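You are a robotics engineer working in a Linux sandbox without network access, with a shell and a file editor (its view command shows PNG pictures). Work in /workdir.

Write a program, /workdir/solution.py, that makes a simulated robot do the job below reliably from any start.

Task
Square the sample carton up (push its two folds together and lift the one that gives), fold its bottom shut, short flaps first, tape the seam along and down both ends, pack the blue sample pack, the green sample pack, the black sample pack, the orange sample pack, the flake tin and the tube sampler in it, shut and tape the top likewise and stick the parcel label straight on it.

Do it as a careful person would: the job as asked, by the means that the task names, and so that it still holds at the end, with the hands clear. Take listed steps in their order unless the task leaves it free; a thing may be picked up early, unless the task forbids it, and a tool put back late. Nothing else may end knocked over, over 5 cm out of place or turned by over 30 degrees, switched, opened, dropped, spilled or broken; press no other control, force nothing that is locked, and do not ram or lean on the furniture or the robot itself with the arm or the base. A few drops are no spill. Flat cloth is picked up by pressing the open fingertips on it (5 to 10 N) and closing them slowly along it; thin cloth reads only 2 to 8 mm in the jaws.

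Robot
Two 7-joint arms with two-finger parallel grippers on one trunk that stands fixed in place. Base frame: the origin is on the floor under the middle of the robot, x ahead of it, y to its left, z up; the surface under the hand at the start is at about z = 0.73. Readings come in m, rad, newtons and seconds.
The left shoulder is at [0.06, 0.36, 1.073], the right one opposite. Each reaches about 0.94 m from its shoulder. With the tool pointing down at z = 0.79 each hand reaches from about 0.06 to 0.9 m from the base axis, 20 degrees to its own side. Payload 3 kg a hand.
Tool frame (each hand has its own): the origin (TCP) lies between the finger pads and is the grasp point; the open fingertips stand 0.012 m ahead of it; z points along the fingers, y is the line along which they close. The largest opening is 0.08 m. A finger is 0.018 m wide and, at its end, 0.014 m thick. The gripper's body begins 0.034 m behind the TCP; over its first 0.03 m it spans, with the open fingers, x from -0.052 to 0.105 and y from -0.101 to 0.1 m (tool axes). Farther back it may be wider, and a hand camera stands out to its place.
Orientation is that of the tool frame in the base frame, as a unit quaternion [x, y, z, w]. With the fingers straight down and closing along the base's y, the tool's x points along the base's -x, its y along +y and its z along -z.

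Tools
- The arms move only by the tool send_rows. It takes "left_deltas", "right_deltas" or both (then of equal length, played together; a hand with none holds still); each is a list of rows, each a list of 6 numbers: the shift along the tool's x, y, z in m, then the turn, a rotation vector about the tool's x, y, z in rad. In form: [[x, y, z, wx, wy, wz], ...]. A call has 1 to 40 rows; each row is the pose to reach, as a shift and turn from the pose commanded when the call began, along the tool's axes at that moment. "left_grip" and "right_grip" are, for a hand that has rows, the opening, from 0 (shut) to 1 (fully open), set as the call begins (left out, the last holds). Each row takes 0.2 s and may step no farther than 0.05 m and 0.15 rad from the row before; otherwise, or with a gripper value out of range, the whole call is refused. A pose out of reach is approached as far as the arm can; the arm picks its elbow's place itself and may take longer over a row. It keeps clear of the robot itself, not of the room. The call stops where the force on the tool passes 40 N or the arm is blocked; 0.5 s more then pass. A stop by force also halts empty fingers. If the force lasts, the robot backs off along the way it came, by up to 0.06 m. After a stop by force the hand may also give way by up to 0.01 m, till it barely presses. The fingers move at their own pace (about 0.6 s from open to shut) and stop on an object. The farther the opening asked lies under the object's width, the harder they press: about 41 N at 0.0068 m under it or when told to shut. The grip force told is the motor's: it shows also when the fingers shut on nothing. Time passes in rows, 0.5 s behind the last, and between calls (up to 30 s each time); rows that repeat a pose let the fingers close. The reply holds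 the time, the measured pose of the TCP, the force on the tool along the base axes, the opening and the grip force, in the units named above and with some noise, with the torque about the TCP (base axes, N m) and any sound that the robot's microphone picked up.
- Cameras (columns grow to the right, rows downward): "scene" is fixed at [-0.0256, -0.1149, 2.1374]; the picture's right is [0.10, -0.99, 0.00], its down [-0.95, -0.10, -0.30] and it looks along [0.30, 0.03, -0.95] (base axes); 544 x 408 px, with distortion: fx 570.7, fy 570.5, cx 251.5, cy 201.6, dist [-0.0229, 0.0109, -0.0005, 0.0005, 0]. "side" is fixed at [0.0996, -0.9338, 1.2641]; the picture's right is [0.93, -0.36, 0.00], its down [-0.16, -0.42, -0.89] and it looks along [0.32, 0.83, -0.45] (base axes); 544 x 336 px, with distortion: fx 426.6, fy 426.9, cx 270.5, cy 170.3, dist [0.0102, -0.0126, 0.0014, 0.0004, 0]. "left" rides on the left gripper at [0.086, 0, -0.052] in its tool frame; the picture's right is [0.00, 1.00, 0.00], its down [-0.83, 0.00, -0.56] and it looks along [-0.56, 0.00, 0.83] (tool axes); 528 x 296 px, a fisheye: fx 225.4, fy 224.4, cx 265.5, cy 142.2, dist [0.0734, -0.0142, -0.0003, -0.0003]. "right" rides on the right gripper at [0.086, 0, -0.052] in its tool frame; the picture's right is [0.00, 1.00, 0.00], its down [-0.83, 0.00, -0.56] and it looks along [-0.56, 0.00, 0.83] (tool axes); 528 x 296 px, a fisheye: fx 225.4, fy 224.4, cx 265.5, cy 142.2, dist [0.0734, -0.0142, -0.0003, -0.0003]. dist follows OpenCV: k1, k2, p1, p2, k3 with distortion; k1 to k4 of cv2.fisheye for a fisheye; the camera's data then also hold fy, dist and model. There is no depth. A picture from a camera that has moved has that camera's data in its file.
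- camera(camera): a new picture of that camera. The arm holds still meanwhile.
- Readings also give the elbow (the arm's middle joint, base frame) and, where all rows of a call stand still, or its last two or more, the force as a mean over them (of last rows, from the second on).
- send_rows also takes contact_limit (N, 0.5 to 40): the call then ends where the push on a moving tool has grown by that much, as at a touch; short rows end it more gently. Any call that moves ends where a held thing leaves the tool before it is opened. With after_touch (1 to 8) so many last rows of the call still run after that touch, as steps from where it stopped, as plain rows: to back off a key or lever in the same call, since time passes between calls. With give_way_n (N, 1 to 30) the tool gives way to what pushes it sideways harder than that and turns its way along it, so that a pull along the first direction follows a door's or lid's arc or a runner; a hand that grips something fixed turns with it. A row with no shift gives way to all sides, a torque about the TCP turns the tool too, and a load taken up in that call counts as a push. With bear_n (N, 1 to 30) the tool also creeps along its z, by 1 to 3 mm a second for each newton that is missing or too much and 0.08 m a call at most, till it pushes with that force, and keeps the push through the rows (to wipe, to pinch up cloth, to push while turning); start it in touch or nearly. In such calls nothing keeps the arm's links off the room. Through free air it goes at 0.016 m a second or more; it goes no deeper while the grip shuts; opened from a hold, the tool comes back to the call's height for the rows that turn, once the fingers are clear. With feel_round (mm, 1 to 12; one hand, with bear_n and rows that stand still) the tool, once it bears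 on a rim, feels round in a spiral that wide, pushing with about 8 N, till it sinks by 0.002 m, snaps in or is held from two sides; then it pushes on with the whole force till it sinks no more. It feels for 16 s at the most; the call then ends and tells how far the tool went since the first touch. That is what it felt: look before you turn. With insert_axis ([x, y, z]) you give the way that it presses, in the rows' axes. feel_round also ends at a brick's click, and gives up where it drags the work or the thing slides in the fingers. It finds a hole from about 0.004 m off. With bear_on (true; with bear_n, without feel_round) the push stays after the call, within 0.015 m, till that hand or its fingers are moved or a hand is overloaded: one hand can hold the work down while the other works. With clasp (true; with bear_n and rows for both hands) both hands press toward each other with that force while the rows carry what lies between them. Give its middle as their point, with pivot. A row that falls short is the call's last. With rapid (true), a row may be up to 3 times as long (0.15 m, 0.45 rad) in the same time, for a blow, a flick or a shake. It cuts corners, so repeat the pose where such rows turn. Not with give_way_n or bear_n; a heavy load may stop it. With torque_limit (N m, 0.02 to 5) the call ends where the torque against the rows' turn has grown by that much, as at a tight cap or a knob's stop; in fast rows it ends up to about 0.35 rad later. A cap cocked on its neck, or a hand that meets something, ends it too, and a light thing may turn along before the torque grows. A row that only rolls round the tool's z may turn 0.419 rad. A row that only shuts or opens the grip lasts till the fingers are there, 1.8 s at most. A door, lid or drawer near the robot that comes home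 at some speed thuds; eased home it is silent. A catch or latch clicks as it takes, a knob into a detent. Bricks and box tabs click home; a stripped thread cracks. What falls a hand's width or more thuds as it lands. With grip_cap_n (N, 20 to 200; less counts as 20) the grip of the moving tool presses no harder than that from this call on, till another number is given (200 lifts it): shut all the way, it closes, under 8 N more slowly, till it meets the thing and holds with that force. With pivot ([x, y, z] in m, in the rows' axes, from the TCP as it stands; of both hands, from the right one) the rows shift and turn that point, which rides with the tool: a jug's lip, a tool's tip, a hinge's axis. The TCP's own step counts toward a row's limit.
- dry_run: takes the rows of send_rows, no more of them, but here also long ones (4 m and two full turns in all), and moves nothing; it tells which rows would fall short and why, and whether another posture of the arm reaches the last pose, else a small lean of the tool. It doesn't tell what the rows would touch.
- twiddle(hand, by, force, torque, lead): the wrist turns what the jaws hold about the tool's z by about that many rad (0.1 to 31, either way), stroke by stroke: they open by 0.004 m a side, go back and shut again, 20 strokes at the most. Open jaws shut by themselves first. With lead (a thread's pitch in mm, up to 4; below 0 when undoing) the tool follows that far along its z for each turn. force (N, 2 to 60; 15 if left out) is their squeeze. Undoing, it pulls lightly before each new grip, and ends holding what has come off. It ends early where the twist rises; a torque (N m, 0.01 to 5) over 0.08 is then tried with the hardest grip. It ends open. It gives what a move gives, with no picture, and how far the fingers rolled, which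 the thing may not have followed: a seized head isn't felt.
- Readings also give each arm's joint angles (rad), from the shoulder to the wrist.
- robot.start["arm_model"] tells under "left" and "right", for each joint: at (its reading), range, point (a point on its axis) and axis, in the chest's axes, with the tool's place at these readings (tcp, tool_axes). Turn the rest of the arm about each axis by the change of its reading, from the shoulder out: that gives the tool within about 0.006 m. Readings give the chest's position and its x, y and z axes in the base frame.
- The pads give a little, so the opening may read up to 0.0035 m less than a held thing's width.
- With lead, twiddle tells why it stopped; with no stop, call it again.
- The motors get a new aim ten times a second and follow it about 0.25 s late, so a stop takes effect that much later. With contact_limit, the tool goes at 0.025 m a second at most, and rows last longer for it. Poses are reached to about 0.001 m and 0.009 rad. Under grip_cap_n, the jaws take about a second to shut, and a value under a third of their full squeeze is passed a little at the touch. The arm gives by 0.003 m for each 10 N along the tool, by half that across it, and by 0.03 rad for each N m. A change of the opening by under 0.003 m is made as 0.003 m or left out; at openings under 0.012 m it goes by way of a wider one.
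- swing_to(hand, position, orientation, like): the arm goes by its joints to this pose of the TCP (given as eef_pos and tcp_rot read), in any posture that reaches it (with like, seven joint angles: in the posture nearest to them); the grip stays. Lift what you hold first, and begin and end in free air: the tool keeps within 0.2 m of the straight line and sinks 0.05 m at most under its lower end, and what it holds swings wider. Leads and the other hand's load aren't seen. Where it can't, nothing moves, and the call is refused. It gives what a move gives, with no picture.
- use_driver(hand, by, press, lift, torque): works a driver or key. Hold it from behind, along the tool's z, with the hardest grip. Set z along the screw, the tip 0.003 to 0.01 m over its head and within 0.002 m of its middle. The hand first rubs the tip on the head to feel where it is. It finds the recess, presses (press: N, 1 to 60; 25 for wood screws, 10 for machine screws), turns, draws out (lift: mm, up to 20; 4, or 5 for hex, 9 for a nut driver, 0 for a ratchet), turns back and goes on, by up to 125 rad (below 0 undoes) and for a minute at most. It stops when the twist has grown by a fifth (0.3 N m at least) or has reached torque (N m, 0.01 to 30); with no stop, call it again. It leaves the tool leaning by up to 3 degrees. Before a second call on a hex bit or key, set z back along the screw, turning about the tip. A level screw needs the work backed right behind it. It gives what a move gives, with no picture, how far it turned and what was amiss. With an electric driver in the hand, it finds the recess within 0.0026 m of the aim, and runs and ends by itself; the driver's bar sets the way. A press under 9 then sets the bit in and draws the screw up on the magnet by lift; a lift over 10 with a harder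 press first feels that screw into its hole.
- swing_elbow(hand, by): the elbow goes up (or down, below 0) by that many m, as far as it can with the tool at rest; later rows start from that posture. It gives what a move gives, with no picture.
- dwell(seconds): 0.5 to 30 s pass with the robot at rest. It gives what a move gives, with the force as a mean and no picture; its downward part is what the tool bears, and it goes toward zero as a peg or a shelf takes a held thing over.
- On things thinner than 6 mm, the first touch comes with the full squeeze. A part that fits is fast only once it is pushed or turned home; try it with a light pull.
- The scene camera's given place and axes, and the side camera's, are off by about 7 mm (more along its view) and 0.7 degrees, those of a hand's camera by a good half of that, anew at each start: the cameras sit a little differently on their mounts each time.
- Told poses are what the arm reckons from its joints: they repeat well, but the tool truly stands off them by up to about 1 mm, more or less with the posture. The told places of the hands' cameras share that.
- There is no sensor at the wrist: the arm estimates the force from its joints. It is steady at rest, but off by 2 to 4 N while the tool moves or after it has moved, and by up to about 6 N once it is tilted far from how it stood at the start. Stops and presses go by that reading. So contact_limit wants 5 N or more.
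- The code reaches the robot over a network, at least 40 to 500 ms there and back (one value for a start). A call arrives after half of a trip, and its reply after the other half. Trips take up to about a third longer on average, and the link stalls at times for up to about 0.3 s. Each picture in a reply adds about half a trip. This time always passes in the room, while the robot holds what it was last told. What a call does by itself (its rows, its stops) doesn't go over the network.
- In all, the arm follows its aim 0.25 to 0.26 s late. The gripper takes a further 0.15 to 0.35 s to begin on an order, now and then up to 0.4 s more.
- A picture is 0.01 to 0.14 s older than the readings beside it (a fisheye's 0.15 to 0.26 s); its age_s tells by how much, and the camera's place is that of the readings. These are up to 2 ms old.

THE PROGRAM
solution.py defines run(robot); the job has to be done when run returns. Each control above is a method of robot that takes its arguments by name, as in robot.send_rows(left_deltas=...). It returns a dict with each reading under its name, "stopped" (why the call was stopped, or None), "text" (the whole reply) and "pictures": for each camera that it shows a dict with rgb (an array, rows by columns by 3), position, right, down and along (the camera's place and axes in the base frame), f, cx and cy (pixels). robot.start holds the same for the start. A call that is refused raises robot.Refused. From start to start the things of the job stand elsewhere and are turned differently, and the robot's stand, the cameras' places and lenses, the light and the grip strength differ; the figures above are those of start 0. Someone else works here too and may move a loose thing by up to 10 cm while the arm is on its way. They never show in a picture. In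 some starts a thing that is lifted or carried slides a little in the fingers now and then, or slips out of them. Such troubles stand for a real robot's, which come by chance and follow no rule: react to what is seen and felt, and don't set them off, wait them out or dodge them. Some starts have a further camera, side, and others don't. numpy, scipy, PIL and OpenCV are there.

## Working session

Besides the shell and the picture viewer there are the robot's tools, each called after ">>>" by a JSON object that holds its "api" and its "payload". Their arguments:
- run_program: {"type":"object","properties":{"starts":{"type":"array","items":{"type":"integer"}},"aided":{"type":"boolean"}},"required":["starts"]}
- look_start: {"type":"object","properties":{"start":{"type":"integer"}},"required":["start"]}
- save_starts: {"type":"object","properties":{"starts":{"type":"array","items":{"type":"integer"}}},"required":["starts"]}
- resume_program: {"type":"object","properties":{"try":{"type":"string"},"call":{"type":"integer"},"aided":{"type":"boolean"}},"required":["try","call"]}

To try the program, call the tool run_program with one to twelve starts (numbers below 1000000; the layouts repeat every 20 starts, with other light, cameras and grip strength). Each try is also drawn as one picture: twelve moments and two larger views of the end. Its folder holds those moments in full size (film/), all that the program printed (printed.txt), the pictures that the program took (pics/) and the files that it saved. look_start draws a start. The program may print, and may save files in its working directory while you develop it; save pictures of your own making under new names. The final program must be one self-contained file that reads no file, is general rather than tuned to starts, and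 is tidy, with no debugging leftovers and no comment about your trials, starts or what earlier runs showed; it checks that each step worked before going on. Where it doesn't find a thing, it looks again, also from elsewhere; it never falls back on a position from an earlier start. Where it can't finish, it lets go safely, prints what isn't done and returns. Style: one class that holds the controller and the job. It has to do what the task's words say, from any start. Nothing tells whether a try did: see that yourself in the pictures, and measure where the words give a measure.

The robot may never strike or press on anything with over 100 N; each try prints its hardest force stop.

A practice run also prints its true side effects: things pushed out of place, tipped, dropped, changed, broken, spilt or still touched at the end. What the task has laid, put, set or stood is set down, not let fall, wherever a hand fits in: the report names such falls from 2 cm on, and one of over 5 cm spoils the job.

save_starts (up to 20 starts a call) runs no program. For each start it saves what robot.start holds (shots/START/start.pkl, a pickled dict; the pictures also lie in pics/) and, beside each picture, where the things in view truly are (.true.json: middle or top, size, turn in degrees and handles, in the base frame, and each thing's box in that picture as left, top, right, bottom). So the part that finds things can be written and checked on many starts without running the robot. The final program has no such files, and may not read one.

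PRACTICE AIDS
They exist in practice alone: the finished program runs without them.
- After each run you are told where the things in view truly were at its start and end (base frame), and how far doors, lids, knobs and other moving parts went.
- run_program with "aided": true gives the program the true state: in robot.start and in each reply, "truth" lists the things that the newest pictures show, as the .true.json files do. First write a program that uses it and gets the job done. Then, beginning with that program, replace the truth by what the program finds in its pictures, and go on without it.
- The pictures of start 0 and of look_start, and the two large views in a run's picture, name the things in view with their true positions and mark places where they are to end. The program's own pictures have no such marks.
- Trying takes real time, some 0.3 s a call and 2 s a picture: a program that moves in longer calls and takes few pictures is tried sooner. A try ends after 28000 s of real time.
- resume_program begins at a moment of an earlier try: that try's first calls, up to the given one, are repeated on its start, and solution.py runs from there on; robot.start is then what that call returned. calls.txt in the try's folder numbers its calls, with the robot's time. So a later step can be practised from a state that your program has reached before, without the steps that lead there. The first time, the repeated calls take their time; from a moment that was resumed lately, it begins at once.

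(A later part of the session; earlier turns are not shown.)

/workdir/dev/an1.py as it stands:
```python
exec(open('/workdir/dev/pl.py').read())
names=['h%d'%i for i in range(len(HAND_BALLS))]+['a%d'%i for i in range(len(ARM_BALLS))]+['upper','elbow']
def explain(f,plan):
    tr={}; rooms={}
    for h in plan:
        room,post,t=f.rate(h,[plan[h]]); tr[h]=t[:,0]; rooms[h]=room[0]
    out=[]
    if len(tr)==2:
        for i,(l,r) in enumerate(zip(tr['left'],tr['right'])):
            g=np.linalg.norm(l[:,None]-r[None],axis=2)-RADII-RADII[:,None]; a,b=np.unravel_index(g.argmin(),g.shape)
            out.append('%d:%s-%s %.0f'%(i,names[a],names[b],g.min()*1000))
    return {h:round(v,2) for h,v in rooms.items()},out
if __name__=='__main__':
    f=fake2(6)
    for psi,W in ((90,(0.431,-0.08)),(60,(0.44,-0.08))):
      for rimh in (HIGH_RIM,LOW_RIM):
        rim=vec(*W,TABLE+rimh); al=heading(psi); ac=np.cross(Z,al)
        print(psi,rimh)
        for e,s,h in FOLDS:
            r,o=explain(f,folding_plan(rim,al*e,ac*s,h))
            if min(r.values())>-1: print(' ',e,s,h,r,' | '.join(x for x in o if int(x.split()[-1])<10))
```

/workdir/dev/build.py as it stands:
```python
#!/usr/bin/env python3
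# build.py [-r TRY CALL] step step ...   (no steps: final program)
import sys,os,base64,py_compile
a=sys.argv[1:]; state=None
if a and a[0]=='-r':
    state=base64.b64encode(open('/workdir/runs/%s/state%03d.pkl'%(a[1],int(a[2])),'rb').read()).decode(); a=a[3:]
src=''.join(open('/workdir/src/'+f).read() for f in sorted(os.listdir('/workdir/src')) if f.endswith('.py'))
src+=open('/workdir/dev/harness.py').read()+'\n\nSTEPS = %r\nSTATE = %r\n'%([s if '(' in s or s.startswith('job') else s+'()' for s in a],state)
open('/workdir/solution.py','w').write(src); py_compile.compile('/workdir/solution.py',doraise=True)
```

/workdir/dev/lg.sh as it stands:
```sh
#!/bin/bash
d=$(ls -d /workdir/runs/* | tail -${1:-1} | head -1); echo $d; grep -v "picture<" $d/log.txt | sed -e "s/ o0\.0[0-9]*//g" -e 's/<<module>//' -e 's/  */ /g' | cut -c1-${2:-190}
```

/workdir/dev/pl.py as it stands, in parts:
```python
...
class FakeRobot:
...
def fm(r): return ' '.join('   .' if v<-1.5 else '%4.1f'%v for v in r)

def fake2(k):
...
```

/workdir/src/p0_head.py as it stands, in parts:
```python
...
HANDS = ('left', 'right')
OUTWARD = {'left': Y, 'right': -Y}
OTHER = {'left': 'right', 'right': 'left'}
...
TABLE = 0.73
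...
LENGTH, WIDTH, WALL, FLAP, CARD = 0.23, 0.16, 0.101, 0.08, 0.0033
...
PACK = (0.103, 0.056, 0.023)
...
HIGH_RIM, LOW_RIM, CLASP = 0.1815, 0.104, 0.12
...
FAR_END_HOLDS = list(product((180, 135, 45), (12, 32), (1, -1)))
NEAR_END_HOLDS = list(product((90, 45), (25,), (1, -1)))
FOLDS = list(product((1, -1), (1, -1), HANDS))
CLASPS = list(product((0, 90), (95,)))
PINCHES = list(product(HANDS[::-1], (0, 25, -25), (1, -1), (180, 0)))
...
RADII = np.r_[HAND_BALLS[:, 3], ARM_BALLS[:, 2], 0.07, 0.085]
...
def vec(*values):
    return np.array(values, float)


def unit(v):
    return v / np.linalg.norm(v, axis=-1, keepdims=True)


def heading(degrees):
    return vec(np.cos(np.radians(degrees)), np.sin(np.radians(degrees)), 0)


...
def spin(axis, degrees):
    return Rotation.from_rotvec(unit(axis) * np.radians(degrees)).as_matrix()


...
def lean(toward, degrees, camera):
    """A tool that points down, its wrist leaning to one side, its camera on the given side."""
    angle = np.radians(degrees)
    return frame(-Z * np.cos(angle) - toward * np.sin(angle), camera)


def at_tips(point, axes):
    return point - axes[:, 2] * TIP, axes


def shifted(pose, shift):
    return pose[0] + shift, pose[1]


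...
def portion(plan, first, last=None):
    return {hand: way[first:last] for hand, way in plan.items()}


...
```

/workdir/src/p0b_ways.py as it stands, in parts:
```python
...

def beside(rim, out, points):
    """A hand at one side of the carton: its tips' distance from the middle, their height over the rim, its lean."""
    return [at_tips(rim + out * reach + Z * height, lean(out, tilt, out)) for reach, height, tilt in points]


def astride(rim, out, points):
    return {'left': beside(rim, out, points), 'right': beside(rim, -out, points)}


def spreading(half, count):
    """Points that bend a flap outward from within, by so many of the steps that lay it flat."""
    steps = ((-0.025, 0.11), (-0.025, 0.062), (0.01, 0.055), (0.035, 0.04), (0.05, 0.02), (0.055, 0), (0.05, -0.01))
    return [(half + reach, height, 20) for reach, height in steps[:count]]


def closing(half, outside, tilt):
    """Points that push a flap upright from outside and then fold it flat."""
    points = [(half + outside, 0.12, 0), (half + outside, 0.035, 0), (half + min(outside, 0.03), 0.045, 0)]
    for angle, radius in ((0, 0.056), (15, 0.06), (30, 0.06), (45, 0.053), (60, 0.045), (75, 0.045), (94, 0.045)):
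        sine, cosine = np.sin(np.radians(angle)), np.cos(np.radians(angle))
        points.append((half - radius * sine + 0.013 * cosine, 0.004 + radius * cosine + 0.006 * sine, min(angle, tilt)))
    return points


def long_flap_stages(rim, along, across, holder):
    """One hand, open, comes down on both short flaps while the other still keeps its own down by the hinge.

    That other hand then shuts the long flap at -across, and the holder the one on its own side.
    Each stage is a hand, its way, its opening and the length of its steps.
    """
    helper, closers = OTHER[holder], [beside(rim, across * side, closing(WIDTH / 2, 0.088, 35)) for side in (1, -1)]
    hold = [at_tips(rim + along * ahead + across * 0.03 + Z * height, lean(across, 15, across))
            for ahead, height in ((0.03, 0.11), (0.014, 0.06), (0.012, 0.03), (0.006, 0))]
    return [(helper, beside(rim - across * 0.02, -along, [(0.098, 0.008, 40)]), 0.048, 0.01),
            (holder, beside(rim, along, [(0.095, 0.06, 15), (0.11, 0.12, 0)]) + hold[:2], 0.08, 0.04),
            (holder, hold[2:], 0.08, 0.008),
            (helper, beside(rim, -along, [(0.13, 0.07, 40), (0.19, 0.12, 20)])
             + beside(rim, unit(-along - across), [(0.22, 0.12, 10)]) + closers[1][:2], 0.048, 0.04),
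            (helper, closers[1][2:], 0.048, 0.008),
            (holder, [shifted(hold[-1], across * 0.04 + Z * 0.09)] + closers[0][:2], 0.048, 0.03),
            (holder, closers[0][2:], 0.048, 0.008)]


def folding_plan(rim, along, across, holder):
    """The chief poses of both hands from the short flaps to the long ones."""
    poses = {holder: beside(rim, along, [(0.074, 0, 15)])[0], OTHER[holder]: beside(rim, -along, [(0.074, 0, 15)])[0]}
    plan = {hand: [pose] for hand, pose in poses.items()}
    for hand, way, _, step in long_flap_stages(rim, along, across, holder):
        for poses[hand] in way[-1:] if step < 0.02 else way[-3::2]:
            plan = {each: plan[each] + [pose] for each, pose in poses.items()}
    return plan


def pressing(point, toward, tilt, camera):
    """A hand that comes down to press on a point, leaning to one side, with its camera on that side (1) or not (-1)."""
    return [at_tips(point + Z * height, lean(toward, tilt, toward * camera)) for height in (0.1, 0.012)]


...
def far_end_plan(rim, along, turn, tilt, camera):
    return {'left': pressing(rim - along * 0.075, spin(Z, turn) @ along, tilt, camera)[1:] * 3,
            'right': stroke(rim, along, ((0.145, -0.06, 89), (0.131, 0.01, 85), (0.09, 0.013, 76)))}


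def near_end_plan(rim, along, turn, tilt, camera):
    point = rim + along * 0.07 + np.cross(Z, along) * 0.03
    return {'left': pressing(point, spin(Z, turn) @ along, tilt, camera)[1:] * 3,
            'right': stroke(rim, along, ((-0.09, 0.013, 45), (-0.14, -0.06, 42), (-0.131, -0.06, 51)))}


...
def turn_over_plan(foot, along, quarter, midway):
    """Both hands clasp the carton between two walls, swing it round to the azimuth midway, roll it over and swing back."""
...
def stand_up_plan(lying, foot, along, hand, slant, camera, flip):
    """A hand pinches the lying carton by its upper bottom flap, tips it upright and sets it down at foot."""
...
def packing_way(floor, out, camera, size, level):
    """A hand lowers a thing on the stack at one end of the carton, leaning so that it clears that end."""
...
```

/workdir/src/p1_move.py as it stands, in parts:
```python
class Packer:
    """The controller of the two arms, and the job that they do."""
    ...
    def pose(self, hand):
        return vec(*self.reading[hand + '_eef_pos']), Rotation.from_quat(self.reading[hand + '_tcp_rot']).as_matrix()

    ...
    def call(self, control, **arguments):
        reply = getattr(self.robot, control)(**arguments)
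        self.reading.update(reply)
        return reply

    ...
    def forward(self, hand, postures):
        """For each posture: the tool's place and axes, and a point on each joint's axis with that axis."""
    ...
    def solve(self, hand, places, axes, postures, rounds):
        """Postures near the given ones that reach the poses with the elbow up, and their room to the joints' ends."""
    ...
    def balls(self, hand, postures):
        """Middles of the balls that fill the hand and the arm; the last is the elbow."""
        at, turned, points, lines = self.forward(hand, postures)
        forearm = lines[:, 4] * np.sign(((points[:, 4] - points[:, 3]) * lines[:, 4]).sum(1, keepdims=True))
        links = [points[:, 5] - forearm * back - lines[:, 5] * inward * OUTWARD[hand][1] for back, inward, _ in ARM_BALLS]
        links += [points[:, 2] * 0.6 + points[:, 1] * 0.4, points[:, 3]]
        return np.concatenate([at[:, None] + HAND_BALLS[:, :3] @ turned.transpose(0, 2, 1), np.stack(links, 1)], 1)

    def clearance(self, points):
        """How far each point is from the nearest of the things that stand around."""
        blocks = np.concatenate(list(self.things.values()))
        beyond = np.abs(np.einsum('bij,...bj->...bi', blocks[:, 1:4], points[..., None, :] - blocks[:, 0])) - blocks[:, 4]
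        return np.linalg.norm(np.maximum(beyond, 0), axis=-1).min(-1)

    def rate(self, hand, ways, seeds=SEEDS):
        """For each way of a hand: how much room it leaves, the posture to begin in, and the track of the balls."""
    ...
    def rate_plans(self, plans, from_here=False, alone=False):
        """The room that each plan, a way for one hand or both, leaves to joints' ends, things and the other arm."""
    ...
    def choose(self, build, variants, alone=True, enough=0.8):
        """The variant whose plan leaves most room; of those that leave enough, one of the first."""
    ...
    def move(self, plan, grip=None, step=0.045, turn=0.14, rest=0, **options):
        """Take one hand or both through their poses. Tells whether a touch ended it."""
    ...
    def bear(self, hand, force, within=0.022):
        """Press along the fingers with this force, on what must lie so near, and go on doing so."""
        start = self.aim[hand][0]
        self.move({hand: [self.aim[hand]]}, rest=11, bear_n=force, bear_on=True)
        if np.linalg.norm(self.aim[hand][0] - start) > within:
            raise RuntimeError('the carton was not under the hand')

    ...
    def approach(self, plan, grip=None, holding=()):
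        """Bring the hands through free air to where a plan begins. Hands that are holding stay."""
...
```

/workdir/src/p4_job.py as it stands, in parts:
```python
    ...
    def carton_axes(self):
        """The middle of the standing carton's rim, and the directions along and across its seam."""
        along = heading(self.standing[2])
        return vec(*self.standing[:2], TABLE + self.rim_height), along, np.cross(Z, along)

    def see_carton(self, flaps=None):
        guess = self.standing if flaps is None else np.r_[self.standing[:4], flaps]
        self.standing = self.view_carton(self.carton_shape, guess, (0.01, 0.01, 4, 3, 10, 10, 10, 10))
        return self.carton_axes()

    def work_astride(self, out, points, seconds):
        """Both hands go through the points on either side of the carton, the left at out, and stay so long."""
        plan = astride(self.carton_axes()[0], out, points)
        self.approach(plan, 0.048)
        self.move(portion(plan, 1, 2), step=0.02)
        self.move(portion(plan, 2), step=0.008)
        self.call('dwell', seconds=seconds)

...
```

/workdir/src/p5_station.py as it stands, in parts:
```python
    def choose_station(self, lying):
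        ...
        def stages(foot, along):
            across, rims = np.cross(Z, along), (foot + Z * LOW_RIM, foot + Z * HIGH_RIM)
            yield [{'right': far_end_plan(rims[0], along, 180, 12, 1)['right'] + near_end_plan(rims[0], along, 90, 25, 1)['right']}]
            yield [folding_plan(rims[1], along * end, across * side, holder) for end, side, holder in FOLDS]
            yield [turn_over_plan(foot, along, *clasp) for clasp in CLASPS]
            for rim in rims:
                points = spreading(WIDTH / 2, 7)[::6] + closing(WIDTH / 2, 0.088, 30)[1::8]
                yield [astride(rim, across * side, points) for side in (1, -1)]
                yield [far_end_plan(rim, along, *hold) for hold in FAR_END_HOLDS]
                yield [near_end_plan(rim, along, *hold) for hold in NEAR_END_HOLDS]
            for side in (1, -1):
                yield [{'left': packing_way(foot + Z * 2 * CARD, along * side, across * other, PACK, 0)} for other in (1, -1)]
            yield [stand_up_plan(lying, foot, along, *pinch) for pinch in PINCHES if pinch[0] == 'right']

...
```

```bash
cd /workdir; python3 - <<'EOF'
p='src/p0b_ways.py'; s=open(p).read()
a=s.index('def long_flap_stages'); b=s.index('def pressing')
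s=s[:a]+'''def long_flap_stages(rim, along, across, holder):
    """One hand, open, comes down on both short flaps while the other still keeps its own down by the hinge.

    That other hand then shuts the long flap at -across, and the holder the one on its own side.
    Each stage is a hand, its way, its opening, the length of its steps and the force with which it then bears.
    """
    helper, closers = OTHER[holder], [beside(rim, across * side, closing(WIDTH / 2, 0.088, 30)) for side in (1, -1)]
    hold = [at_tips(rim + along * ahead + across * 0.03 + Z * height, lean(across, 15, across))
            for ahead, height in ((0.03, 0.11), (0.014, 0.06), (0.012, 0.03), (0.006, -0.003))]
    return [(helper, beside(rim - across * 0.02, -along, [(0.098, 0.008, 40)]), 0.048, 0.01, 0),
            (holder, beside(rim, along, [(0.095, 0.06, 15), (0.11, 0.12, 0)]) + hold[:2], 0.08, 0.04, 0),
            (holder, hold[2:], 0.08, 0.008, 16),
            (helper, beside(rim, -along, [(0.13, 0.07, 40), (0.19, 0.12, 20)])
             + beside(rim, unit(-along - across), [(0.22, 0.12, 10)]) + closers[1][:2], 0.048, 0.04, 0),
            (helper, closers[1][2:], 0.048, 0.008, 14),
            (holder, [shifted(hold[-1], across * 0.04 + Z * 0.09)] + closers[0][:2], 0.048, 0.03, 0),
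            (holder, closers[0][2:], 0.048, 0.008, 0)]


def folding_plan(rim, along, across, holder):
    """The chief poses of both hands from the short top flaps to the long ones."""
    poses = {holder: beside(rim, along, [(0.074, 0, 15)])[0], OTHER[holder]: beside(rim, -along, [(0.074, 0, 15)])[0]}
    plan = {hand: [pose] for hand, pose in poses.items()}
    for hand, way, _, step, _ in long_flap_stages(rim, along, across, holder):
        for poses[hand] in way[-1:] if step < 0.02 else way[-3::2]:
            plan = {each: plan[each] + [pose] for each, pose in poses.items()}
    return plan


'''+s[b:]
open(p,'w').write(s)
p='src/p4_job.py'; s=open(p).read()
a=s.index('    def work_astride')
s=s[:a]+'''    def work_astride(self, out, points, seconds, leave):
        """Both hands go through the points at two facing sides of the carton, stay so long and leave by other points."""
        rim = self.carton_axes()[0]
        side, = self.choose(lambda sign: astride(rim, out * sign, points), zip((1, -1)))
        plan = astride(rim, out * side, points)
        self.approach(plan, 0.048)
        self.move(portion(plan, 1, 2), step=0.02)
        self.move(portion(plan, 2), step=0.008)
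        self.call('dwell', seconds=seconds)
        self.move(astride(rim, out * side, leave), step=0.025)

    def spread(self, out, half, count):
        """Bend two facing flaps outward, so that they stay out of the way."""
        points = spreading(half, count)
        self.work_astride(out, points, 1, [(points[-1][0], 0.13, 20)])

    def spread_long_flaps(self):
        self.spread(self.carton_axes()[2], WIDTH / 2, 7)
        self.see_carton([-52, self.standing[5], -52, self.standing[7]])

    def fold_bottom(self):
        """Bend the short flaps in so far that they stay down, and fold the long ones over them."""
        _, along, across = self.carton_axes()
        self.work_astride(along, closing(LENGTH / 2, 0.028, 15) + [(0.074, -0.032, 15)], 10, [(0.08, 0.02, 15), (0.15, 0.13, 10)])
        self.work_astride(across, closing(WIDTH / 2, 0.088, 30), 10, [(0.05, 0.05, 30), (0.1, 0.14, 30)])
        self.see_carton([45, 80, 45, 80])

    def fold_top(self):
        """Fold the short flaps in, and hold them down on the goods while the long ones go over them."""
        rim, along, across = self.carton_axes()
        end, side, holder = self.choose(lambda end, side, holder: folding_plan(rim, along * end, across * side, holder), FOLDS)
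        along, across = along * end, across * side
        plan = astride(rim, along * OUTWARD[holder][1], closing(LENGTH / 2, 0.058, 15) + [(0.074, -0.004, 15)])
        self.approach(plan, 0.048)
        self.move(portion(plan, 1, 2), step=0.02)
        self.move(portion(plan, 2), step=0.008)
        self.call('dwell', seconds=8)
        for hand, way, grip, step, force in long_flap_stages(rim, along, across, holder):
            self.move({hand: way}, grip, step)
            if force:
                self.bear(hand, force)
        self.call('dwell', seconds=10)
        self.move(astride(rim, across * OUTWARD[holder][1], [(0.05, 0.05, 30), (0.1, 0.14, 30)]), step=0.02)
        self.see_carton([45, 80, 45, 80])

'''
open(p,'w').write(s)
p='src/p5_station.py'; s=open(p).read()
s=s.replace("folding_plan(rims[1]","folding_plan(rims[0]")
open(p,'w').write(s)
EOF
python3 dev/build.py -r 048_start6 44 fold_bottom
```

```text
(no output)
```

>>> {"api": "resume_program", "payload": {"try": "048_start6", "call": 44, "aided": true}}

```text
start 6: the program ran to its end; ended at 135 s after 5 calls; force stops 0; side effects: none; picture: runs/050_start6/film.png
truly, at the start (base frame, m): sample carton middle [0.462, -0.043, 0.732], turned -86.0 degrees; sample pack middle [0.351, 0.16, 0.752], turned 0.0 degrees; sample carton inside top [0.417, -0.046, 0.813], turned -86.0 degrees; sample pack middle [0.439, 0.16, 0.752], turned 0.0 degrees; sample pack middle [0.527, 0.16, 0.752], turned 0.0 degrees; sample pack middle [0.615, 0.16, 0.752], turned 0.0 degrees; flake tin middle [0.402, 0.282, 0.753], turned -90.0 degrees; tube sampler middle [0.552, 0.282, 0.757], turned -90.0 degrees; parcel label middle [0.527, -0.57, 0.805], turned -89.0 degrees; sample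 board middle [0.482, 0.212, 0.735], turned -90.0 degrees; sample carton back top flap middle [0.564, -0.196, 0.741], turned to 0.1 degrees (shut 90.0, open 0.0); sample carton back wall middle [0.473, -0.202, 0.741], turned to 178.0 degrees (shut 90.0, open 0.0); red tape gun middle [0.509, -0.404, 0.759], turned -8.0 degrees; sample carton right wall middle [0.475, -0.237, 0.735], turned to 2.0 degrees (shut 90.0, open 0.0); muslin middle [0.663, 0.44, 0.752], its own corners [[0.67, 0.476, 0.731], [0.763, 0.472, 0.75], [0.599, 0.44, 0.772], [0.529, 0.456, 0.735]], 20% lying open; sample carton back bottom flap middle [0.382, -0.209, 0.741], turned to 0.1 degrees (shut 90.0, open 0.0)
truly, at the end (base frame, m): sample carton middle [0.349, -0.078, 0.861], turned -89.0 degrees; sample pack middle [0.349, 0.167, 0.752], turned 0.0 degrees; sample carton inside top [0.431, -0.078, 0.906], turned -89.0 degrees; sample pack middle [0.437, 0.167, 0.752], turned 0.0 degrees; sample pack middle [0.525, 0.167, 0.752], turned 0.0 degrees; sample pack middle [0.613, 0.166, 0.752], turned 0.0 degrees; flake tin middle [0.402, 0.288, 0.753], turned -90.0 degrees; tube sampler middle [0.552, 0.287, 0.757], turned -90.0 degrees; parcel label middle [0.527, -0.57, 0.805], turned -89.0 degrees; sample carton left bottom flap middle [0.429, -0.003, 0.915], turned to 80.0 degrees (shut 90.0, open 0.0); sample carton right bottom flap middle [0.433, -0.156, 0.915], turned to 79.9 degrees (shut 90.0, open 0.0); sample carton left wall middle [0.43, 0.038, 0.861], turned to 88.6 degrees (shut 90.0, open 0.0); sample carton right wall middle [0.433, -0.196, 0.861], turned to 88.6 degrees (shut 90.0, open 0.0); sample carton front bottom flap middle [0.316, -0.079, 0.935], turned to -56.0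 degrees (shut 90.0, open 0.0); sample carton back bottom flap middle [0.546, -0.08, 0.935], turned to -55.4 degrees (shut 90.0, open 0.0); sample carton back wall middle [0.513, -0.08, 0.861], turned to 91.4 degrees (shut 90.0, open 0.0)
truly, parts that move: sample carton back top flap turns from 90 (shut) to 0 (open) degrees: 0.1 at the start, 0.1 to 0.1 on the way, 0.1 at the end; sample carton back wall turns from 90 (shut) to 0 (open) degrees: 178 at the start, 91 to 178 on the way, 91.4 at the end; sample carton right wall turns from 90 (shut) to 0 (open) degrees: 2 at the start, 2 to 89 on the way, 88.6 at the end; sample carton back bottom flap turns from 90 (shut) to 0 (open) degrees: 0.1 at the start, -55.7 to 0.1 on the way, -55.4 at the end; sample carton left bottom flap turns from 90 (shut) to 0 (open) degrees: 0.1 at the start, 0.1 to 132.7 on the way, 80 at the end; sample carton right bottom flap turns from 90 (shut) to 0 (open) degrees: 0 at the start, 0 to 132.7 on the way, 79.9 at the end; sample carton front bottom flap turns from 90 (shut) to 0 (open) degrees: -56.3 at the start, -56.3 to -56 on the way, -56 at the end; sample carton left wall turns from 90 (shut) to 0 (open) degrees: 84.3 at the start, 84.3 to 89 on the way, 88.6 at the end
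FAILED in fold_bottom() RuntimeError('it is out of reach') [('fold_bottom', 1026), ('work_astride', 1005), ('choose', 486)]
```

```bash
cd /workdir; dev/lg.sh 1 200 | tail -40; cat dev/e21.py dev/e20.py | head -90; grep -n "def gunpose" -A12 dev/base.py; grep -n "^PG\|^ROL" dev/*.py | head
```

```text
/workdir/runs/050_start6
==== fold_bottom()
choose (1,) 0.86 0.86
#45 115s glide<approach<work_astride l p[0.4305 0.0643 1.0433] F[ 0.2 0.4 -0.8] r p[ 0.4284 -0.2223 1.0428] F[ 0.1 -1.6 3. ] 
#46 117s work_astride<fold_bottom l p[0.4308 0.0642 0.9587] F[ 0.6 -0.3 1.1] r p[ 0.4292 -0.2214 0.9589] F[-0.4 -0.9 2.2] 
#47 122s work_astride<fold_bottom l p[ 0.4313 -0.0029 0.8926] F[ 0.5 -4. 3.1] r p[ 0.4307 -0.1551 0.8934] F[-1.3 0.1 4.7] 
 T lB=132 lw=89 rB=131 rw=89 c=[0.349,-0.079,0.861],-89.0,90 in=[0.431,-0.078,0.906]
#48 133s work_astride<fold_bottom 
 T lB=133 rB=133
#49 135s work_astride<fold_bottom l p[0.4303 0.074 1.053 ] F[-0.2 -0.5 -1.3] r p[ 0.429 -0.2316 1.0539] F[ 0.1 -1.5 1.2] 
 T bB=-55 lB=80 rB=80 c=[0.349,-0.078,0.861],-89.0,90
choose (-1,) -1.294 -1.294
FAILED RuntimeError('it is out of reach')
def run(robot):
    b=B(robot)
    o=V(0.487,-0.073,0.9115); e=V(np.cos(np.radians(49)),np.sin(np.radians(49)),0); n=np.cross(Z,e); E=np.c_[e,n,Z]
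    def rol():
        p,R=b.pose('right'); G=R@frame(-Z,x=-X).T; return p-G@(PG-ROL)
    def st(tag): print(tag,((rol()-o)@E).round(4),'FR',(b.force('right')@E).round(1),b.last['stopped'] or '')
    def press(d,F,way=None):
        kw=dict(bear_n=F,insert_axis=[float(v) for v in b.cmd['right'][1].T@d])
        return b.way('right',way,step=0.007,**kw) if way else b.go('right',hold=9,**kw)
    b.go('left',hold=10,bear_n=15,bear_on=True)
    b.way('right',[gunpose(o-e*0.09+Z*0.06,e,35),gunpose(o-e*0.09+Z*0.016,e,35)],step=0.02,hold=2); st('above')
    try: press(-Z,6); st('bear')
    except robot.Refused as x: print(x); b.go('right',*gunpose(o-e*0.09+Z*0.009,e,35),step=0.003,hold=2); st('plain')
    z0=(rol()-o)[2]
    for s,z in ((-0.116,z0),(-0.122,z0-0.002),(-0.1265,0.003),(-0.1265,-0.006)):
        b.go('right',*gunpose(o+e*s+Z*z,e,35),step=0.007,hold=2); st('c')
    for z in (-0.03,-0.055):
        b.go('right',*gunpose(o-e*0.1265+Z*z,e,35),step=0.007,hold=2); st('w')
    for pt in (40,44,48,52):
        b.go('right',*gunpose(o-e*0.1265-Z*0.055,e,pt),turn=0.05,hold=2); st(pt)
        if 'snap' in b.last['text']: break
    b.go('right',*gunpose(o-e*0.16-Z*0.05,e,45),step=0.01); b.go('right',*gunpose(o-e*0.16+Z*0.1,e,60),step=0.02,hold=2); b.pic('side','s0')
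    b.go('left',b.pose('left')[0]+Z*0.05); b.go('left',b.pose('left')[0]+n*0.2+Z*0.03)
    b.go('right',*gunpose(o+e*0.145+Z*0.06,e,85)); b.go('right',*gunpose(o+e*0.145-Z*0.07,e,85),step=0.02)
    b.go('right',*gunpose(o+e*0.07-Z*0.07,e,92),step=0.007,hold=2); st('pushed')
    b.go('right',*gunpose(o+e*0.085-Z*0.07,e,92),step=0.007,hold=2); st('off')
    o,e,n=carton(b); print(o,e); E=np.c_[e,n,Z]
def run(robot):
    b=B(robot)
    o=V(0.480,-0.072,0.9115); e=V(np.cos(np.radians(48)),np.sin(np.radians(48)),0); n=np.cross(Z,e); E=np.c_[e,n,Z]
    def st(tag): print(tag,'FL',(b.force('left')@E).round(1),'FR',(b.force('right')@E).round(1),b.last['stopped'] or '')
    def where():
        b.pic('side','tmp'); c=b.T('sample carton'); i=b.T('inside'); print('  carton',c and ((V(*c['centre'])-o)@E,c['yaw']),b.ang())
    st('start')
    RL=lean(n,20,-n)
    RL=frame(RL[:,2],x=-e)
    b.go('left',b.pose('left')[0]+Z*0.05,grip=0.0); b.swing('left',*tcp(o+e*0.07+n*0.05+Z*0.08,RL)); b.go('left',*tcp(o+e*0.07+n*0.05+Z*0.008,RL),step=0.01,hold=1)
    b.go('left',hold=12,bear_n=15,bear_on=True); st('bear')
    for s,z,pt in ((-0.118,0.011,20),(-0.127,0.006,20),(-0.128,-0.004,20),(-0.127,-0.025,20),(-0.127,-0.055,20)):
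        b.go('right',*gunpose(o+e*s+Z*z,e,pt),step=0.003,turn=0.03,hold=3); st((s,z))
    where(); b.pic('side','s0')
    for s,z,pt in ((-0.128,-0.055,40),(-0.129,-0.055,50),(-0.13,-0.055,58),(-0.132,-0.055,66),(-0.135,-0.06,75),(-0.15,-0.06,75)):
        b.go('right',*gunpose(o+e*s+Z*z,e,pt),step=0.003,turn=0.05,hold=3); st((s,z,pt))
    b.pic('side','s1')
    b.go('right',*gunpose(o-e*0.16+Z*0.1,e,60),step=0.01,hold=3); st('up'); where(); b.pic('side','s2'); b.pic('left','l2')
dev/h1.py:14:ROL=V(0.234,-0.033,0); PG=V(0.044,0,-0.002)
```

```bash
cd /workdir; cat > dev/an3.py <<'EOF'
exec(open('/workdir/dev/an1.py').read().split("if __name__")[0])
def load(run,call,k):
    f=Packer(FakeRobot(k)); f.__dict__.update(pickle.load(open('/workdir/runs/%s/state%03d.pkl'%(run,call),'rb'))); f.note=print; return f
def detail(f,plan):
    for h,way in plan.items():
        room,post,t=f.rate(h,[way]); q=post; s=[]
        for (p,a) in way:
            q,sl=f.solve(h,p[None],a[None],q,12); b=f.balls(h,q)[0]; g=f.clearance(b)-RADII
            s.append('%.2f/%s%.0f'%(sl[0],names[g.argmin()],g.min()*1000))
        print('  ',h,round(room[0],2),' '.join(s))
    print('  ',explain(f,plan)[1])
if __name__=='__main__':
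    f=load('048_start6',44,6); rim,al,ac=f.carton_axes()
    for s in (1,-1): detail(f,astride(rim,ac*s,closing(WIDTH/2,0.088,30)))
EOF
python3 dev/an3.py
```

```text
   left 0.96 0.71/h6326 0.61/h6247 0.71/h6252 0.76/h6266 0.68/h6267 0.40/h13243 0.37/h13229 0.33/h13215 0.32/h13205 0.29/h13190
   right 1.0 1.01/h13195 1.03/h13155 0.88/h13211 0.84/h13233 0.98/h13221 0.94/h13210 0.94/h13212 0.93/h13209 0.93/h13205 0.93/h13190
   ['0:h16-a3 40', '1:h16-a3 56', '2:h16-a2 -44', '3:h16-a2 -76', '4:h16-a3 18', '5:h16-a4 96', '6:h12-h12 80', '7:h12-h12 72', '8:h12-h12 57', '9:h12-h12 45']
   left 1.0 1.21/h13195 1.17/h13155 1.26/h13211 1.22/h13233 1.18/h13221 1.14/h13210 1.13/h13212 1.12/h13209 1.12/h13205 1.11/h13190
   right 0.65 0.32/h6326 0.19/h6247 0.31/h6252 0.36/h6266 0.27/h6267 0.20/h13243 0.22/h13229 0.23/h13215 0.25/h13205 0.28/h13190
   ['0:a3-h16 65', '1:a2-h16 70', '2:a2-h16 -33', '3:a2-h16 -54', '4:a2-h16 21', '5:h12-h12 99', '6:h12-h12 80', '7:h12-h12 72', '8:h12-h12 57', '9:h12-h12 45']
```

```bash
cd /workdir; cat > dev/an4.py <<'EOF'
exec(open('/workdir/dev/an1.py').read().split("if __name__")[0])
import sys
def stages(f,foot,along):
    across, rims = np.cross(Z, along), (foot + Z * LOW_RIM, foot + Z * HIGH_RIM)
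    cl=closing(WIDTH / 2, 0.088, 30); cs=closing(LENGTH/2,0.028,15)
    yield 'standup',[stand_up_plan(f.lying, foot, along, *pinch) for pinch in PINCHES if pinch[0] == 'right']
    yield 'spreadH',[astride(rims[1], across * side, spreading(WIDTH / 2, 7)[1::5]) for side in (1, -1)]
    yield 'shortsH',[astride(rims[1], along * side, cs[1:4:2]+cs[-1:]) for side in (1, -1)]
    yield 'longsH ',[astride(rims[1], across * side, cl[1:4:2]+cl[-1:]) for side in (1, -1)]
    yield 'farH   ',[far_end_plan(rims[1], along, *hold) for hold in FAR_END_HOLDS]
    yield 'nearH  ',[near_end_plan(rims[1], along, *hold) for hold in NEAR_END_HOLDS]
    yield 'clasp  ',[turn_over_plan(foot, along, *clasp) for clasp in CLASPS]
    yield 'spreadL',[astride(rims[0], across * side, spreading(WIDTH / 2, 7)[1::5]) for side in (1, -1)]
    yield 'foldL  ',[folding_plan(rims[0], along * end, across * side, holder) for end, side, holder in FOLDS]
    yield 'farL   ',[far_end_plan(rims[0], along, *hold) for hold in FAR_END_HOLDS]
    yield 'nearL  ',[near_end_plan(rims[0], along, *hold) for hold in NEAR_END_HOLDS]
    for side in (1, -1):
        yield 'pack   ',[{'left': packing_way(foot + Z * 2 * CARD, along * side, across * other, PACK, 0)} for other in (1, -1)]
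k=int(sys.argv[1]); f=fake2(k); print(k,f.lying,f.places)
for dx in (-0.05,0.02):
    foot=vec(f.places['board'][0]+dx,f.places['board'][1]-0.29,TABLE); print(foot, 'psi -10..110')
    rows={}
    for psi in range(-10,111,10):
        for i,(n,pl) in enumerate(stages(f,foot,heading(psi))): rows.setdefault((i,n),[]).append(f.rate_plans(pl,alone=True)[0].max())
    for (i,n),r in rows.items(): print(n,fm(r))
EOF
(python3 dev/an4.py 6 > /tmp/a6 &  python3 dev/an4.py 8 > /tmp/a8; wait); cat /tmp/a6 /tmp/a8
```

```text
6 [  0.462  -0.043 -86.      2.   ] {'board': array([0.482, 0.212, 0.   ]), 'gun': array([ 0.547, -0.4  , -8.   ]), 'label': array([ 0.519, -0.57 ,  1.   ]), 'leaflet': array([ 0.712, -0.093,  0.   ])}
[ 0.432 -0.078  0.73 ] psi -10..110
standup -1.1 -1.1 -1.1 -1.1 -1.1 -1.1 -1.1 -1.1 -1.1 -1.1 -1.1 -1.1 -1.1
spreadH  0.7  1.0  1.0  1.0  1.0  0.8  0.9  1.0  1.0  1.0  1.0  0.9  0.7
shortsH  0.3  0.4  0.7  0.5  0.5  0.4  0.5  0.6  0.7  0.9  1.0  1.0  1.0
longsH   0.4  0.5  0.8  1.0  0.9  0.4 -0.2 -0.6 -0.9    . -1.2 -0.7 -0.3
farH     1.0  1.0  1.0  1.0  1.0  1.0  1.0  1.0  1.0  1.0  1.0  0.0 -1.2
nearH      .    .  0.4    .  0.2  0.8  1.0  1.0  1.0  1.0  1.0  1.0  1.0
clasp    0.9  1.0  1.0  1.0  0.2    .    .  0.2  0.5  0.8  1.0  1.0  1.0
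spreadL  0.8  0.9  1.0  1.0  1.0  0.9  1.0  1.0  1.0  1.0  1.0  1.0  1.0
foldL    0.7 -0.3 -0.2  0.3  0.8  0.6  0.8  0.8  0.6  0.5  0.9  1.0  0.4
farL     1.0  1.0  1.0  1.0  1.0  1.0  1.0  1.0  1.0  1.0  0.8 -0.0 -0.5
nearL      .    .    .    .  0.4  1.0  1.0  1.0  1.0  1.0  1.0  1.0  0.6
pack     1.0  1.0  1.0  1.0  1.0  1.0  1.0  1.0  1.0  1.0  1.0  1.0  1.0
pack     1.0  1.0  1.0  1.0  1.0  1.0  1.0  1.0  1.0  1.0  1.0  1.0  1.0
[ 0.502 -0.078  0.73 ] psi -10..110
standup -1.1 -1.1 -1.1 -1.1 -1.1 -1.1 -1.1 -1.1 -1.1 -1.1 -1.1 -1.1 -1.1
spreadH  1.0  1.0  1.0  1.0  1.0  1.0  1.0  1.0  1.0  1.0  1.0  0.6  0.4
shortsH  0.1  0.1  0.7  1.0  1.0  1.0  1.0  1.0  1.0  0.9  1.0  1.0  1.0
longsH   0.4  0.7  1.0  1.0  0.9  0.2 -0.3 -0.7 -1.1    .    . -0.9 -0.5
farH     1.0  1.0  1.0  1.0  1.0  1.0  0.9  0.6    .    .    .    .    .
nearH      .    .    .  0.3  0.9  1.0  1.0  1.0  1.0  1.0  1.0  0.6 -0.3
clasp    1.0  1.0  1.0  1.0  0.7    .  0.7  0.8  1.0  1.0  1.0  1.0  1.0
spreadL  0.8  1.0  1.0  1.0  1.0  1.0  1.0  1.0  1.0  0.8  0.7  0.8  1.0
foldL   -0.1  0.3  0.7  0.3  0.9  1.0  1.0  1.0  1.0  1.0  1.0  0.4  0.6
farL     1.0  1.0  1.0  1.0  0.3 -0.2 -0.4 -0.4    .    .    .    .    .
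nearL      . -0.8  0.1  0.5  1.0  1.0  1.0  1.0  1.0  1.0  0.9 -0.5    .
pack     1.0  1.0  1.0  1.0  1.0  1.0  1.0  1.0  1.0  1.0  1.0  1.0  1.0
pack     1.0  1.0  1.0  1.0  1.0  1.0  1.0  1.0  1.0  1.0  1.0  1.0  1.0
8 [  0.394  -0.003 -78.      2.   ] {'board': array([ 0.381,  0.272, -1.   ]), 'gun': array([  0.4  ,  -0.337, -10.   ]), 'label': array([ 0.423, -0.507, -2.   ]), 'leaflet': array([ 0.631, -0.02 , 13.   ])}
[ 0.331 -0.018  0.73 ] psi -10..110
standup    .    .    .    .    .    .    .    .    .    .    .    .    .
spreadH    .  0.3  0.2  0.1  0.4  0.4  0.7  0.9  1.0  0.9  0.9  1.0  1.0
shortsH  0.8  0.6  0.6  0.4  0.3  0.2  0.2  0.2  0.3  0.4  0.6  0.6  0.5
longsH   0.2  0.3  0.4  0.3  0.2  0.2  0.3 -0.1 -0.5 -0.9 -1.1 -0.7 -0.3
farH     1.0  1.0  1.0  1.0  1.0  1.0  1.0  1.0  1.0  1.0  1.0  1.0  0.0
nearH      .    .    .    .    .    .  0.4  0.8  0.7  0.8  0.8  0.8  1.0
clasp      .    .    .    .    .    .    .    .    .    .    .    .    .
spreadL  0.5  0.3  0.6  0.7  0.6  0.7  1.0  1.0  1.0  0.9  0.9  1.0  1.0
foldL      . -1.0  0.2 -0.0  0.1  0.1  0.1  0.3  0.5    . -0.2  0.2  0.1
farL     0.9  1.0  1.0  1.0  1.0  1.0  1.0  1.0  1.0  1.0  0.9  0.3  1.0
nearL      .    .    .    .    .    .  0.5  1.0  1.0  1.0  1.0  1.0  1.0
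pack     1.0  1.0  1.0  1.0  1.0  1.0  1.0  1.0  1.0  1.0  1.0  1.0  1.0
pack     1.0  1.0  1.0  1.0  1.0  1.0  1.0  1.0  1.0  1.0  1.0  1.0  1.0
[ 0.401 -0.018  0.73 ] psi -10..110
standup    .    .    .    .    .    .    .    .    .    .    .    .    .
spreadH  0.6  0.9  0.8  0.6  0.4  0.3  0.2  0.5  0.8  1.0  1.0  1.0  0.8
shortsH  0.6  0.3  0.8  0.8  0.7  0.6  0.6  0.7  0.8  0.9  1.0  1.0  1.0
longsH   0.2  0.2  0.3  0.6  0.7  0.6  0.3 -0.2 -0.7 -1.0    . -0.9 -0.5
farH     1.0  1.0  1.0  1.0  1.0  1.0  1.0  1.0  1.0  1.0  1.0  0.5 -0.5
nearH      .    .    .    .    .  0.4  1.0  1.0  1.0  1.0  1.0  1.0  1.0
clasp    0.6  0.7  0.6  0.6  0.4    .    .  0.2  0.4  0.5  0.5  0.5  0.5
spreadL  0.9  0.2  0.5  1.0  1.0  0.2  0.9  0.6  0.6  1.0  0.8  0.6  0.3
foldL   -0.9 -0.9  0.0 -0.8  0.5  0.5  0.5  0.3  0.1    .    .  0.6  0.8
farL     1.0  1.0  1.0  1.0  1.0  0.9  0.4  0.1  0.0  0.2 -0.0  0.4 -0.5
nearL      .    .    .    .  0.1  0.6  1.0  1.0  1.0  1.0  1.0  1.0  0.2
pack     1.0  1.0  1.0  1.0  1.0  1.0  1.0  1.0  1.0  1.0  1.0  1.0  1.0
pack     1.0  1.0  1.0  1.0  1.0  1.0  1.0  1.0  1.0  1.0  1.0  1.0  1.0
```

```bash
cd /workdir; python3 - <<'EOF'
p='src/p0b_ways.py'; s=open(p).read()
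s=s.replace('''def beside(rim, out, points):
    """A hand at one side of the carton: its tips' distance from the middle, their height over the rim, its lean."""
    return [at_tips(rim + out * reach + Z * height, lean(out, tilt, out)) for reach, height, tilt in points]


def astride(rim, out, points):
    return {'left': beside(rim, out, points), 'right': beside(rim, -out, points)}
''','''def beside(rim, out, points, aside=0):
    """A hand at one side of the carton: its tips' distance from the middle, their height over the rim, its lean."""
    return [at_tips(rim + out * reach + Z * height, spin(out, aside) @ lean(out, tilt, out)) for reach, height, tilt in points]


def astride(rim, out, points, apart=0):
    """Both hands at facing sides. Where one is behind the other, they lean apart by up to so many degrees."""
    return {hand: beside(rim, out * side, points, -apart * out[0]) for hand, side in zip(HANDS, (1, -1))}
''')
s=s.replace('''    points = [(half + outside, 0.12, 0), (half + outside, 0.035, 0), (half + min(outside, 0.03), 0.045, 0)]
    for angle, radius in ((0, 0.056), (15, 0.06),''','''    points = [(half + min(outside, reach), height, 0) for reach, height in ((1, 0.12), (1, 0.03), (0.06, 0.04), (0.035, 0.053))]
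    for angle, radius in ((0, 0.056), (15, 0.06),''')
open(p,'w').write(s)
EOF
cat > dev/an5.py <<'EOF'
exec(open('/workdir/dev/an1.py').read().split("if __name__")[0])
for k,dx in ((6,-0.05),(6,0.02),(8,0.02)):
  f=fake2(k); foot=vec(f.places['board'][0]+dx,f.places['board'][1]-0.29,TABLE); print(foot)
  cl=closing(WIDTH / 2, 0.088, 30)
  for ap in (0,8,12,16):
    print(ap,fm([f.rate_plans([astride(foot+Z*HIGH_RIM, heading(psi+90) * side, cl[1:6]+cl[-1:],ap) for side in (1, -1)],alone=True)[0].max() for psi in range(-10,111,10)]))
EOF
python3 dev/an5.py
```

```text
[ 0.432 -0.078  0.73 ]
0  0.4  0.5  0.8  1.0  0.9  0.4 -0.2 -0.6 -0.9    . -1.2 -0.8 -0.4
8  0.4  0.5  0.7  1.0  1.0  1.0  0.5  0.0 -0.4 -0.6 -0.4  0.1  0.2
12  0.4  0.5  0.7  1.0  1.0  1.0  0.9  0.4  0.1 -0.2  0.2  0.2  0.2
16  0.4  0.5  0.6  1.0  1.0  1.0  1.0  0.9  0.5  0.4  0.3  0.2  0.1
[ 0.502 -0.078  0.73 ]
0  0.4  0.6  1.0  1.0  0.8  0.2 -0.3 -0.7 -1.1    .    . -0.9 -0.6
8  0.4  0.6  0.9  1.0  1.0  0.9  0.4 -0.0 -0.4 -0.6 -0.5 -0.1  0.3
12  0.4  0.6  0.9  1.0  1.0  1.0  0.8  0.4  0.0 -0.2  0.0  0.4  0.7
16  0.5  0.6  0.9  0.9  1.0  1.0  1.0  0.8  0.5  0.3  0.7  0.7  0.7
[ 0.401 -0.018  0.73 ]
0  0.2  0.2  0.3  0.7  0.6  0.6  0.3 -0.2 -0.7 -1.0    . -0.8 -0.5
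8  0.2  0.2  0.3  0.5  0.7  0.6  0.6  0.5  0.0 -0.4 -0.5 -0.1  0.3
12  0.2  0.2  0.3  0.5  0.7  0.7  0.6  0.6  0.5  0.1  0.0  0.4  0.4
16  0.2  0.2  0.3  0.4  0.7  0.7  0.6  0.6  0.6  0.6  0.5  0.4  0.3
```

```bash
cd /workdir; cat > dev/an6.py <<'EOF'
exec(open('/workdir/dev/an3.py').read().split("if __name__")[0])
f=load('048_start6',44,6); rim,al,ac=f.carton_axes()
cl=closing(WIDTH / 2, 0.088, 30)
def swivel(f,h,pose,q,dz):
    # lower the elbow by dz with the tool at rest
    z0=f.forward(h,q)[2][0,3,2]
    for _ in range(200):
        at,tu,pts,ln=f.forward(h,q)
        if pts[0,3,2]<z0-dz: break
        J=np.concatenate([np.cross(ln,at[:,None]-pts),0.3*ln],2)[0].T; n=np.linalg.svd(J)[2][-1]
        e=f.forward(h,q+n*0.01)[2][0,3]-pts[0,3]
        n=n*np.sign(e@OUTWARD[h]); q=f.solve(h,pose[0][None],pose[1][None],q+n*0.02,3)[0]
    return q
for side in (1,-1):
    plan=astride(rim,ac*side,cl[4:5])
    q={h:f.rate(h,[plan[h]])[1] for h in HANDS}
    far='left' if plan['left'][0][0][0]>plan['right'][0][0][0] else 'right'
    for dz in (0,0.02,0.05,0.1,0.15):
        qq=dict(q); qq[far]=swivel(f,far,plan[far][0],q[far],dz)
        l,r=(f.balls(h,qq[h])[0] for h in HANDS); g=np.linalg.norm(l[:,None]-r[None],axis=2)-RADII-RADII[:,None]; a,b=np.unravel_index(g.argmin(),g.shape)
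        lo,hi=f.arms[far]['range'].T
        print(far,dz,names[a],names[b],round(g.min(),3),qq[far][0],np.minimum(qq[far]-lo,hi-qq[far]).min().round(2),f.balls(far,qq[far])[0,-1])
EOF
python3 dev/an6.py
```

```text
Traceback (most recent call last):
  File "/workdir/dev/an6.py", line 1, in <module>
    exec(open('/workdir/dev/an3.py').read().split("if __name__")[0])
    ~~~~^^^^^^^^^^^^^^^^^^^^^^^^^^^^^^^^^^^^^^^^^^^^^^^^^^^^^^^^^^^^
  File "<string>", line 1
    exec(open('/workdir/dev/an1.py').read().split("
                                                  ^
SyntaxError: unterminated string literal (detected at line 1)
```

```bash
cd /workdir; python3 - <<'EOF'
a=open('dev/an1.py').read().split("if __name__")[0]
b=open('dev/an3.py').read().split('\n',1)[1].split("\nif __name__")[0]
open('dev/an.py','w').write(a+b+'\n')
s=open('dev/an6.py').read().split('\n',1)[1]
open('dev/an6.py','w').write("exec(open('/workdir/dev/an.py').read())\n"+s)
EOF
python3 dev/an6.py
```

```text
right 0 h16 a2 -0.076 [ 0.33   0.089  0.217  2.201 -0.025  0.854 -2.572] 0.84 [ 0.157 -0.308  1.381]
right 0.02 h15 a1 -0.041 [-0.761  0.38   1.359  2.181 -0.468  0.933 -2.26 ] 0.86 [ 0.212 -0.394  1.36 ]
right 0.05 h15 a1 -0.031 [-0.824  0.599  1.472  2.157 -0.706  1.043 -2.102] 0.88 [ 0.246 -0.44   1.33 ]
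right 0.1 h15 a1 -0.018 [-0.836  0.855  1.564  2.13  -0.938  1.211 -1.963] 0.87 [ 0.281 -0.482  1.28 ]
right 0.15 h15 a1 -0.01 [-0.823  1.072  1.638  2.11  -1.105  1.375 -1.878] 0.66 [ 0.307 -0.506  1.229]
left 0 a2 h16 -0.05 [ 0.602  0.361  0.174  1.818 -0.074  0.969 -2.341] 1.22 [0.207 0.242 1.34 ]
left 0.02 a1 h15 -0.03 [-0.017  0.527  0.893  1.799 -0.471  1.044 -2.093] 1.2 [0.265 0.299 1.32 ]
left 0.05 a1 h15 -0.017 [-0.204  0.72   1.17   1.776 -0.726  1.154 -1.949] 1.01 [0.303 0.333 1.289]
left 0.1 a1 h15 -0.004 [-0.297  0.976  1.399  1.748 -0.998  1.331 -1.821] 0.75 [0.342 0.361 1.238]
left 0.15 a1 h15 0.004 [-0.316  1.192  1.555  1.729 -1.198  1.497 -1.752] 0.54 [0.365 0.373 1.189]
```

```bash
cd /workdir; cat > dev/an5.py <<'EOF'
exec(open('/workdir/dev/an.py').read())
for k,dx in ((6,-0.05),(6,0.02),(8,0.02)):
  f=fake2(k); foot=vec(f.places['board'][0]+dx,f.places['board'][1]-0.29,TABLE); print(foot)
  for th,ap in ((3,12),(5,10),(5,12)):
    cl=[(a,b,max(c,th)) for a,b,c in closing(WIDTH / 2, 0.088, 30)]
    print(th,ap,fm([f.rate_plans([astride(foot+Z*HIGH_RIM, heading(psi+90) * side, cl[1:6]+cl[-1:],ap) for side in (1, -1)],alone=True)[0].max() for psi in range(-10,111,10)]))
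EOF
python3 dev/an5.py
```

```text
[ 0.432 -0.078  0.73 ]
3 12  0.3  0.4  0.7  1.0  1.0  1.0  1.0  0.8  0.6  0.5  0.3  0.1 -0.3
5 10  0.3  0.4  0.7  1.0  1.0  1.0  1.0  1.0  0.8  0.7  0.3  0.1 -0.0
5 12  0.3  0.4  0.7  1.0  1.0  1.0  1.0  1.0  1.0  0.5  0.2  0.4  0.2
[ 0.502 -0.078  0.73 ]
3 12  0.4  0.7  1.0  1.0  1.0  1.0  1.0  0.8  0.6  0.4  0.6  0.6  0.6
5 10  0.6  0.7  1.0  1.0  1.0  1.0  1.0  1.0  0.8  0.7  0.7  0.6  0.5
5 12  0.6  0.7  1.0  1.0  1.0  1.0  1.0  1.0  1.0  0.9  0.7  0.6  0.5
[ 0.401 -0.018  0.73 ]
3 12  0.2  0.2  0.3  0.5  0.6  0.5  0.5  0.5  0.6  0.6  0.6  0.4  0.3
5 10  0.2  0.2  0.3  0.5  0.5  0.5  0.4  0.4  0.5  0.7  0.7  0.4  0.2
5 12  0.2  0.2  0.3  0.5  0.6  0.5  0.4  0.4  0.5  0.8  0.9  0.6  0.2
```

```bash
cd /workdir; python3 - <<'EOF'
p='src/p0b_ways.py'; s=open(p).read()
s=s.replace("points = [(half + min(outside, reach), height, 0) for","points = [(half + min(outside, reach), height, 5) for")
s=s.replace("0.006 * sine, min(angle, tilt)))","0.006 * sine, np.clip(angle, 5, tilt)))")
open(p,'w').write(s)
p='src/p4_job.py'; s=open(p).read()
s=s.replace("def work_astride(self, out, points, seconds, leave):","def work_astride(self, out, points, seconds, leave, apart=0):")
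s=s.replace("astride(rim, out * sign, points), zip((1, -1)))\n        plan = astride(rim, out * side, points)\n        self.approach(plan, 0.048)","astride(rim, out * sign, points, apart), zip((1, -1)))\n        plan = astride(rim, out * side, points, apart)\n        self.approach(plan, 0 if apart else 0.048)")
s=s.replace("self.move(astride(rim, out * side, leave), step=0.025)","self.move(astride(rim, out * side, leave, apart), step=0.025)")
s=s.replace("10, [(0.05, 0.05, 30), (0.1, 0.14, 30)])\n","10, [(0.05, 0.05, 30), (0.1, 0.14, 30)], 10)\n")
open(p,'w').write(s)
EOF
python3 dev/build.py -r 048_start6 44 fold_bottom
```

```text
(no output)
```

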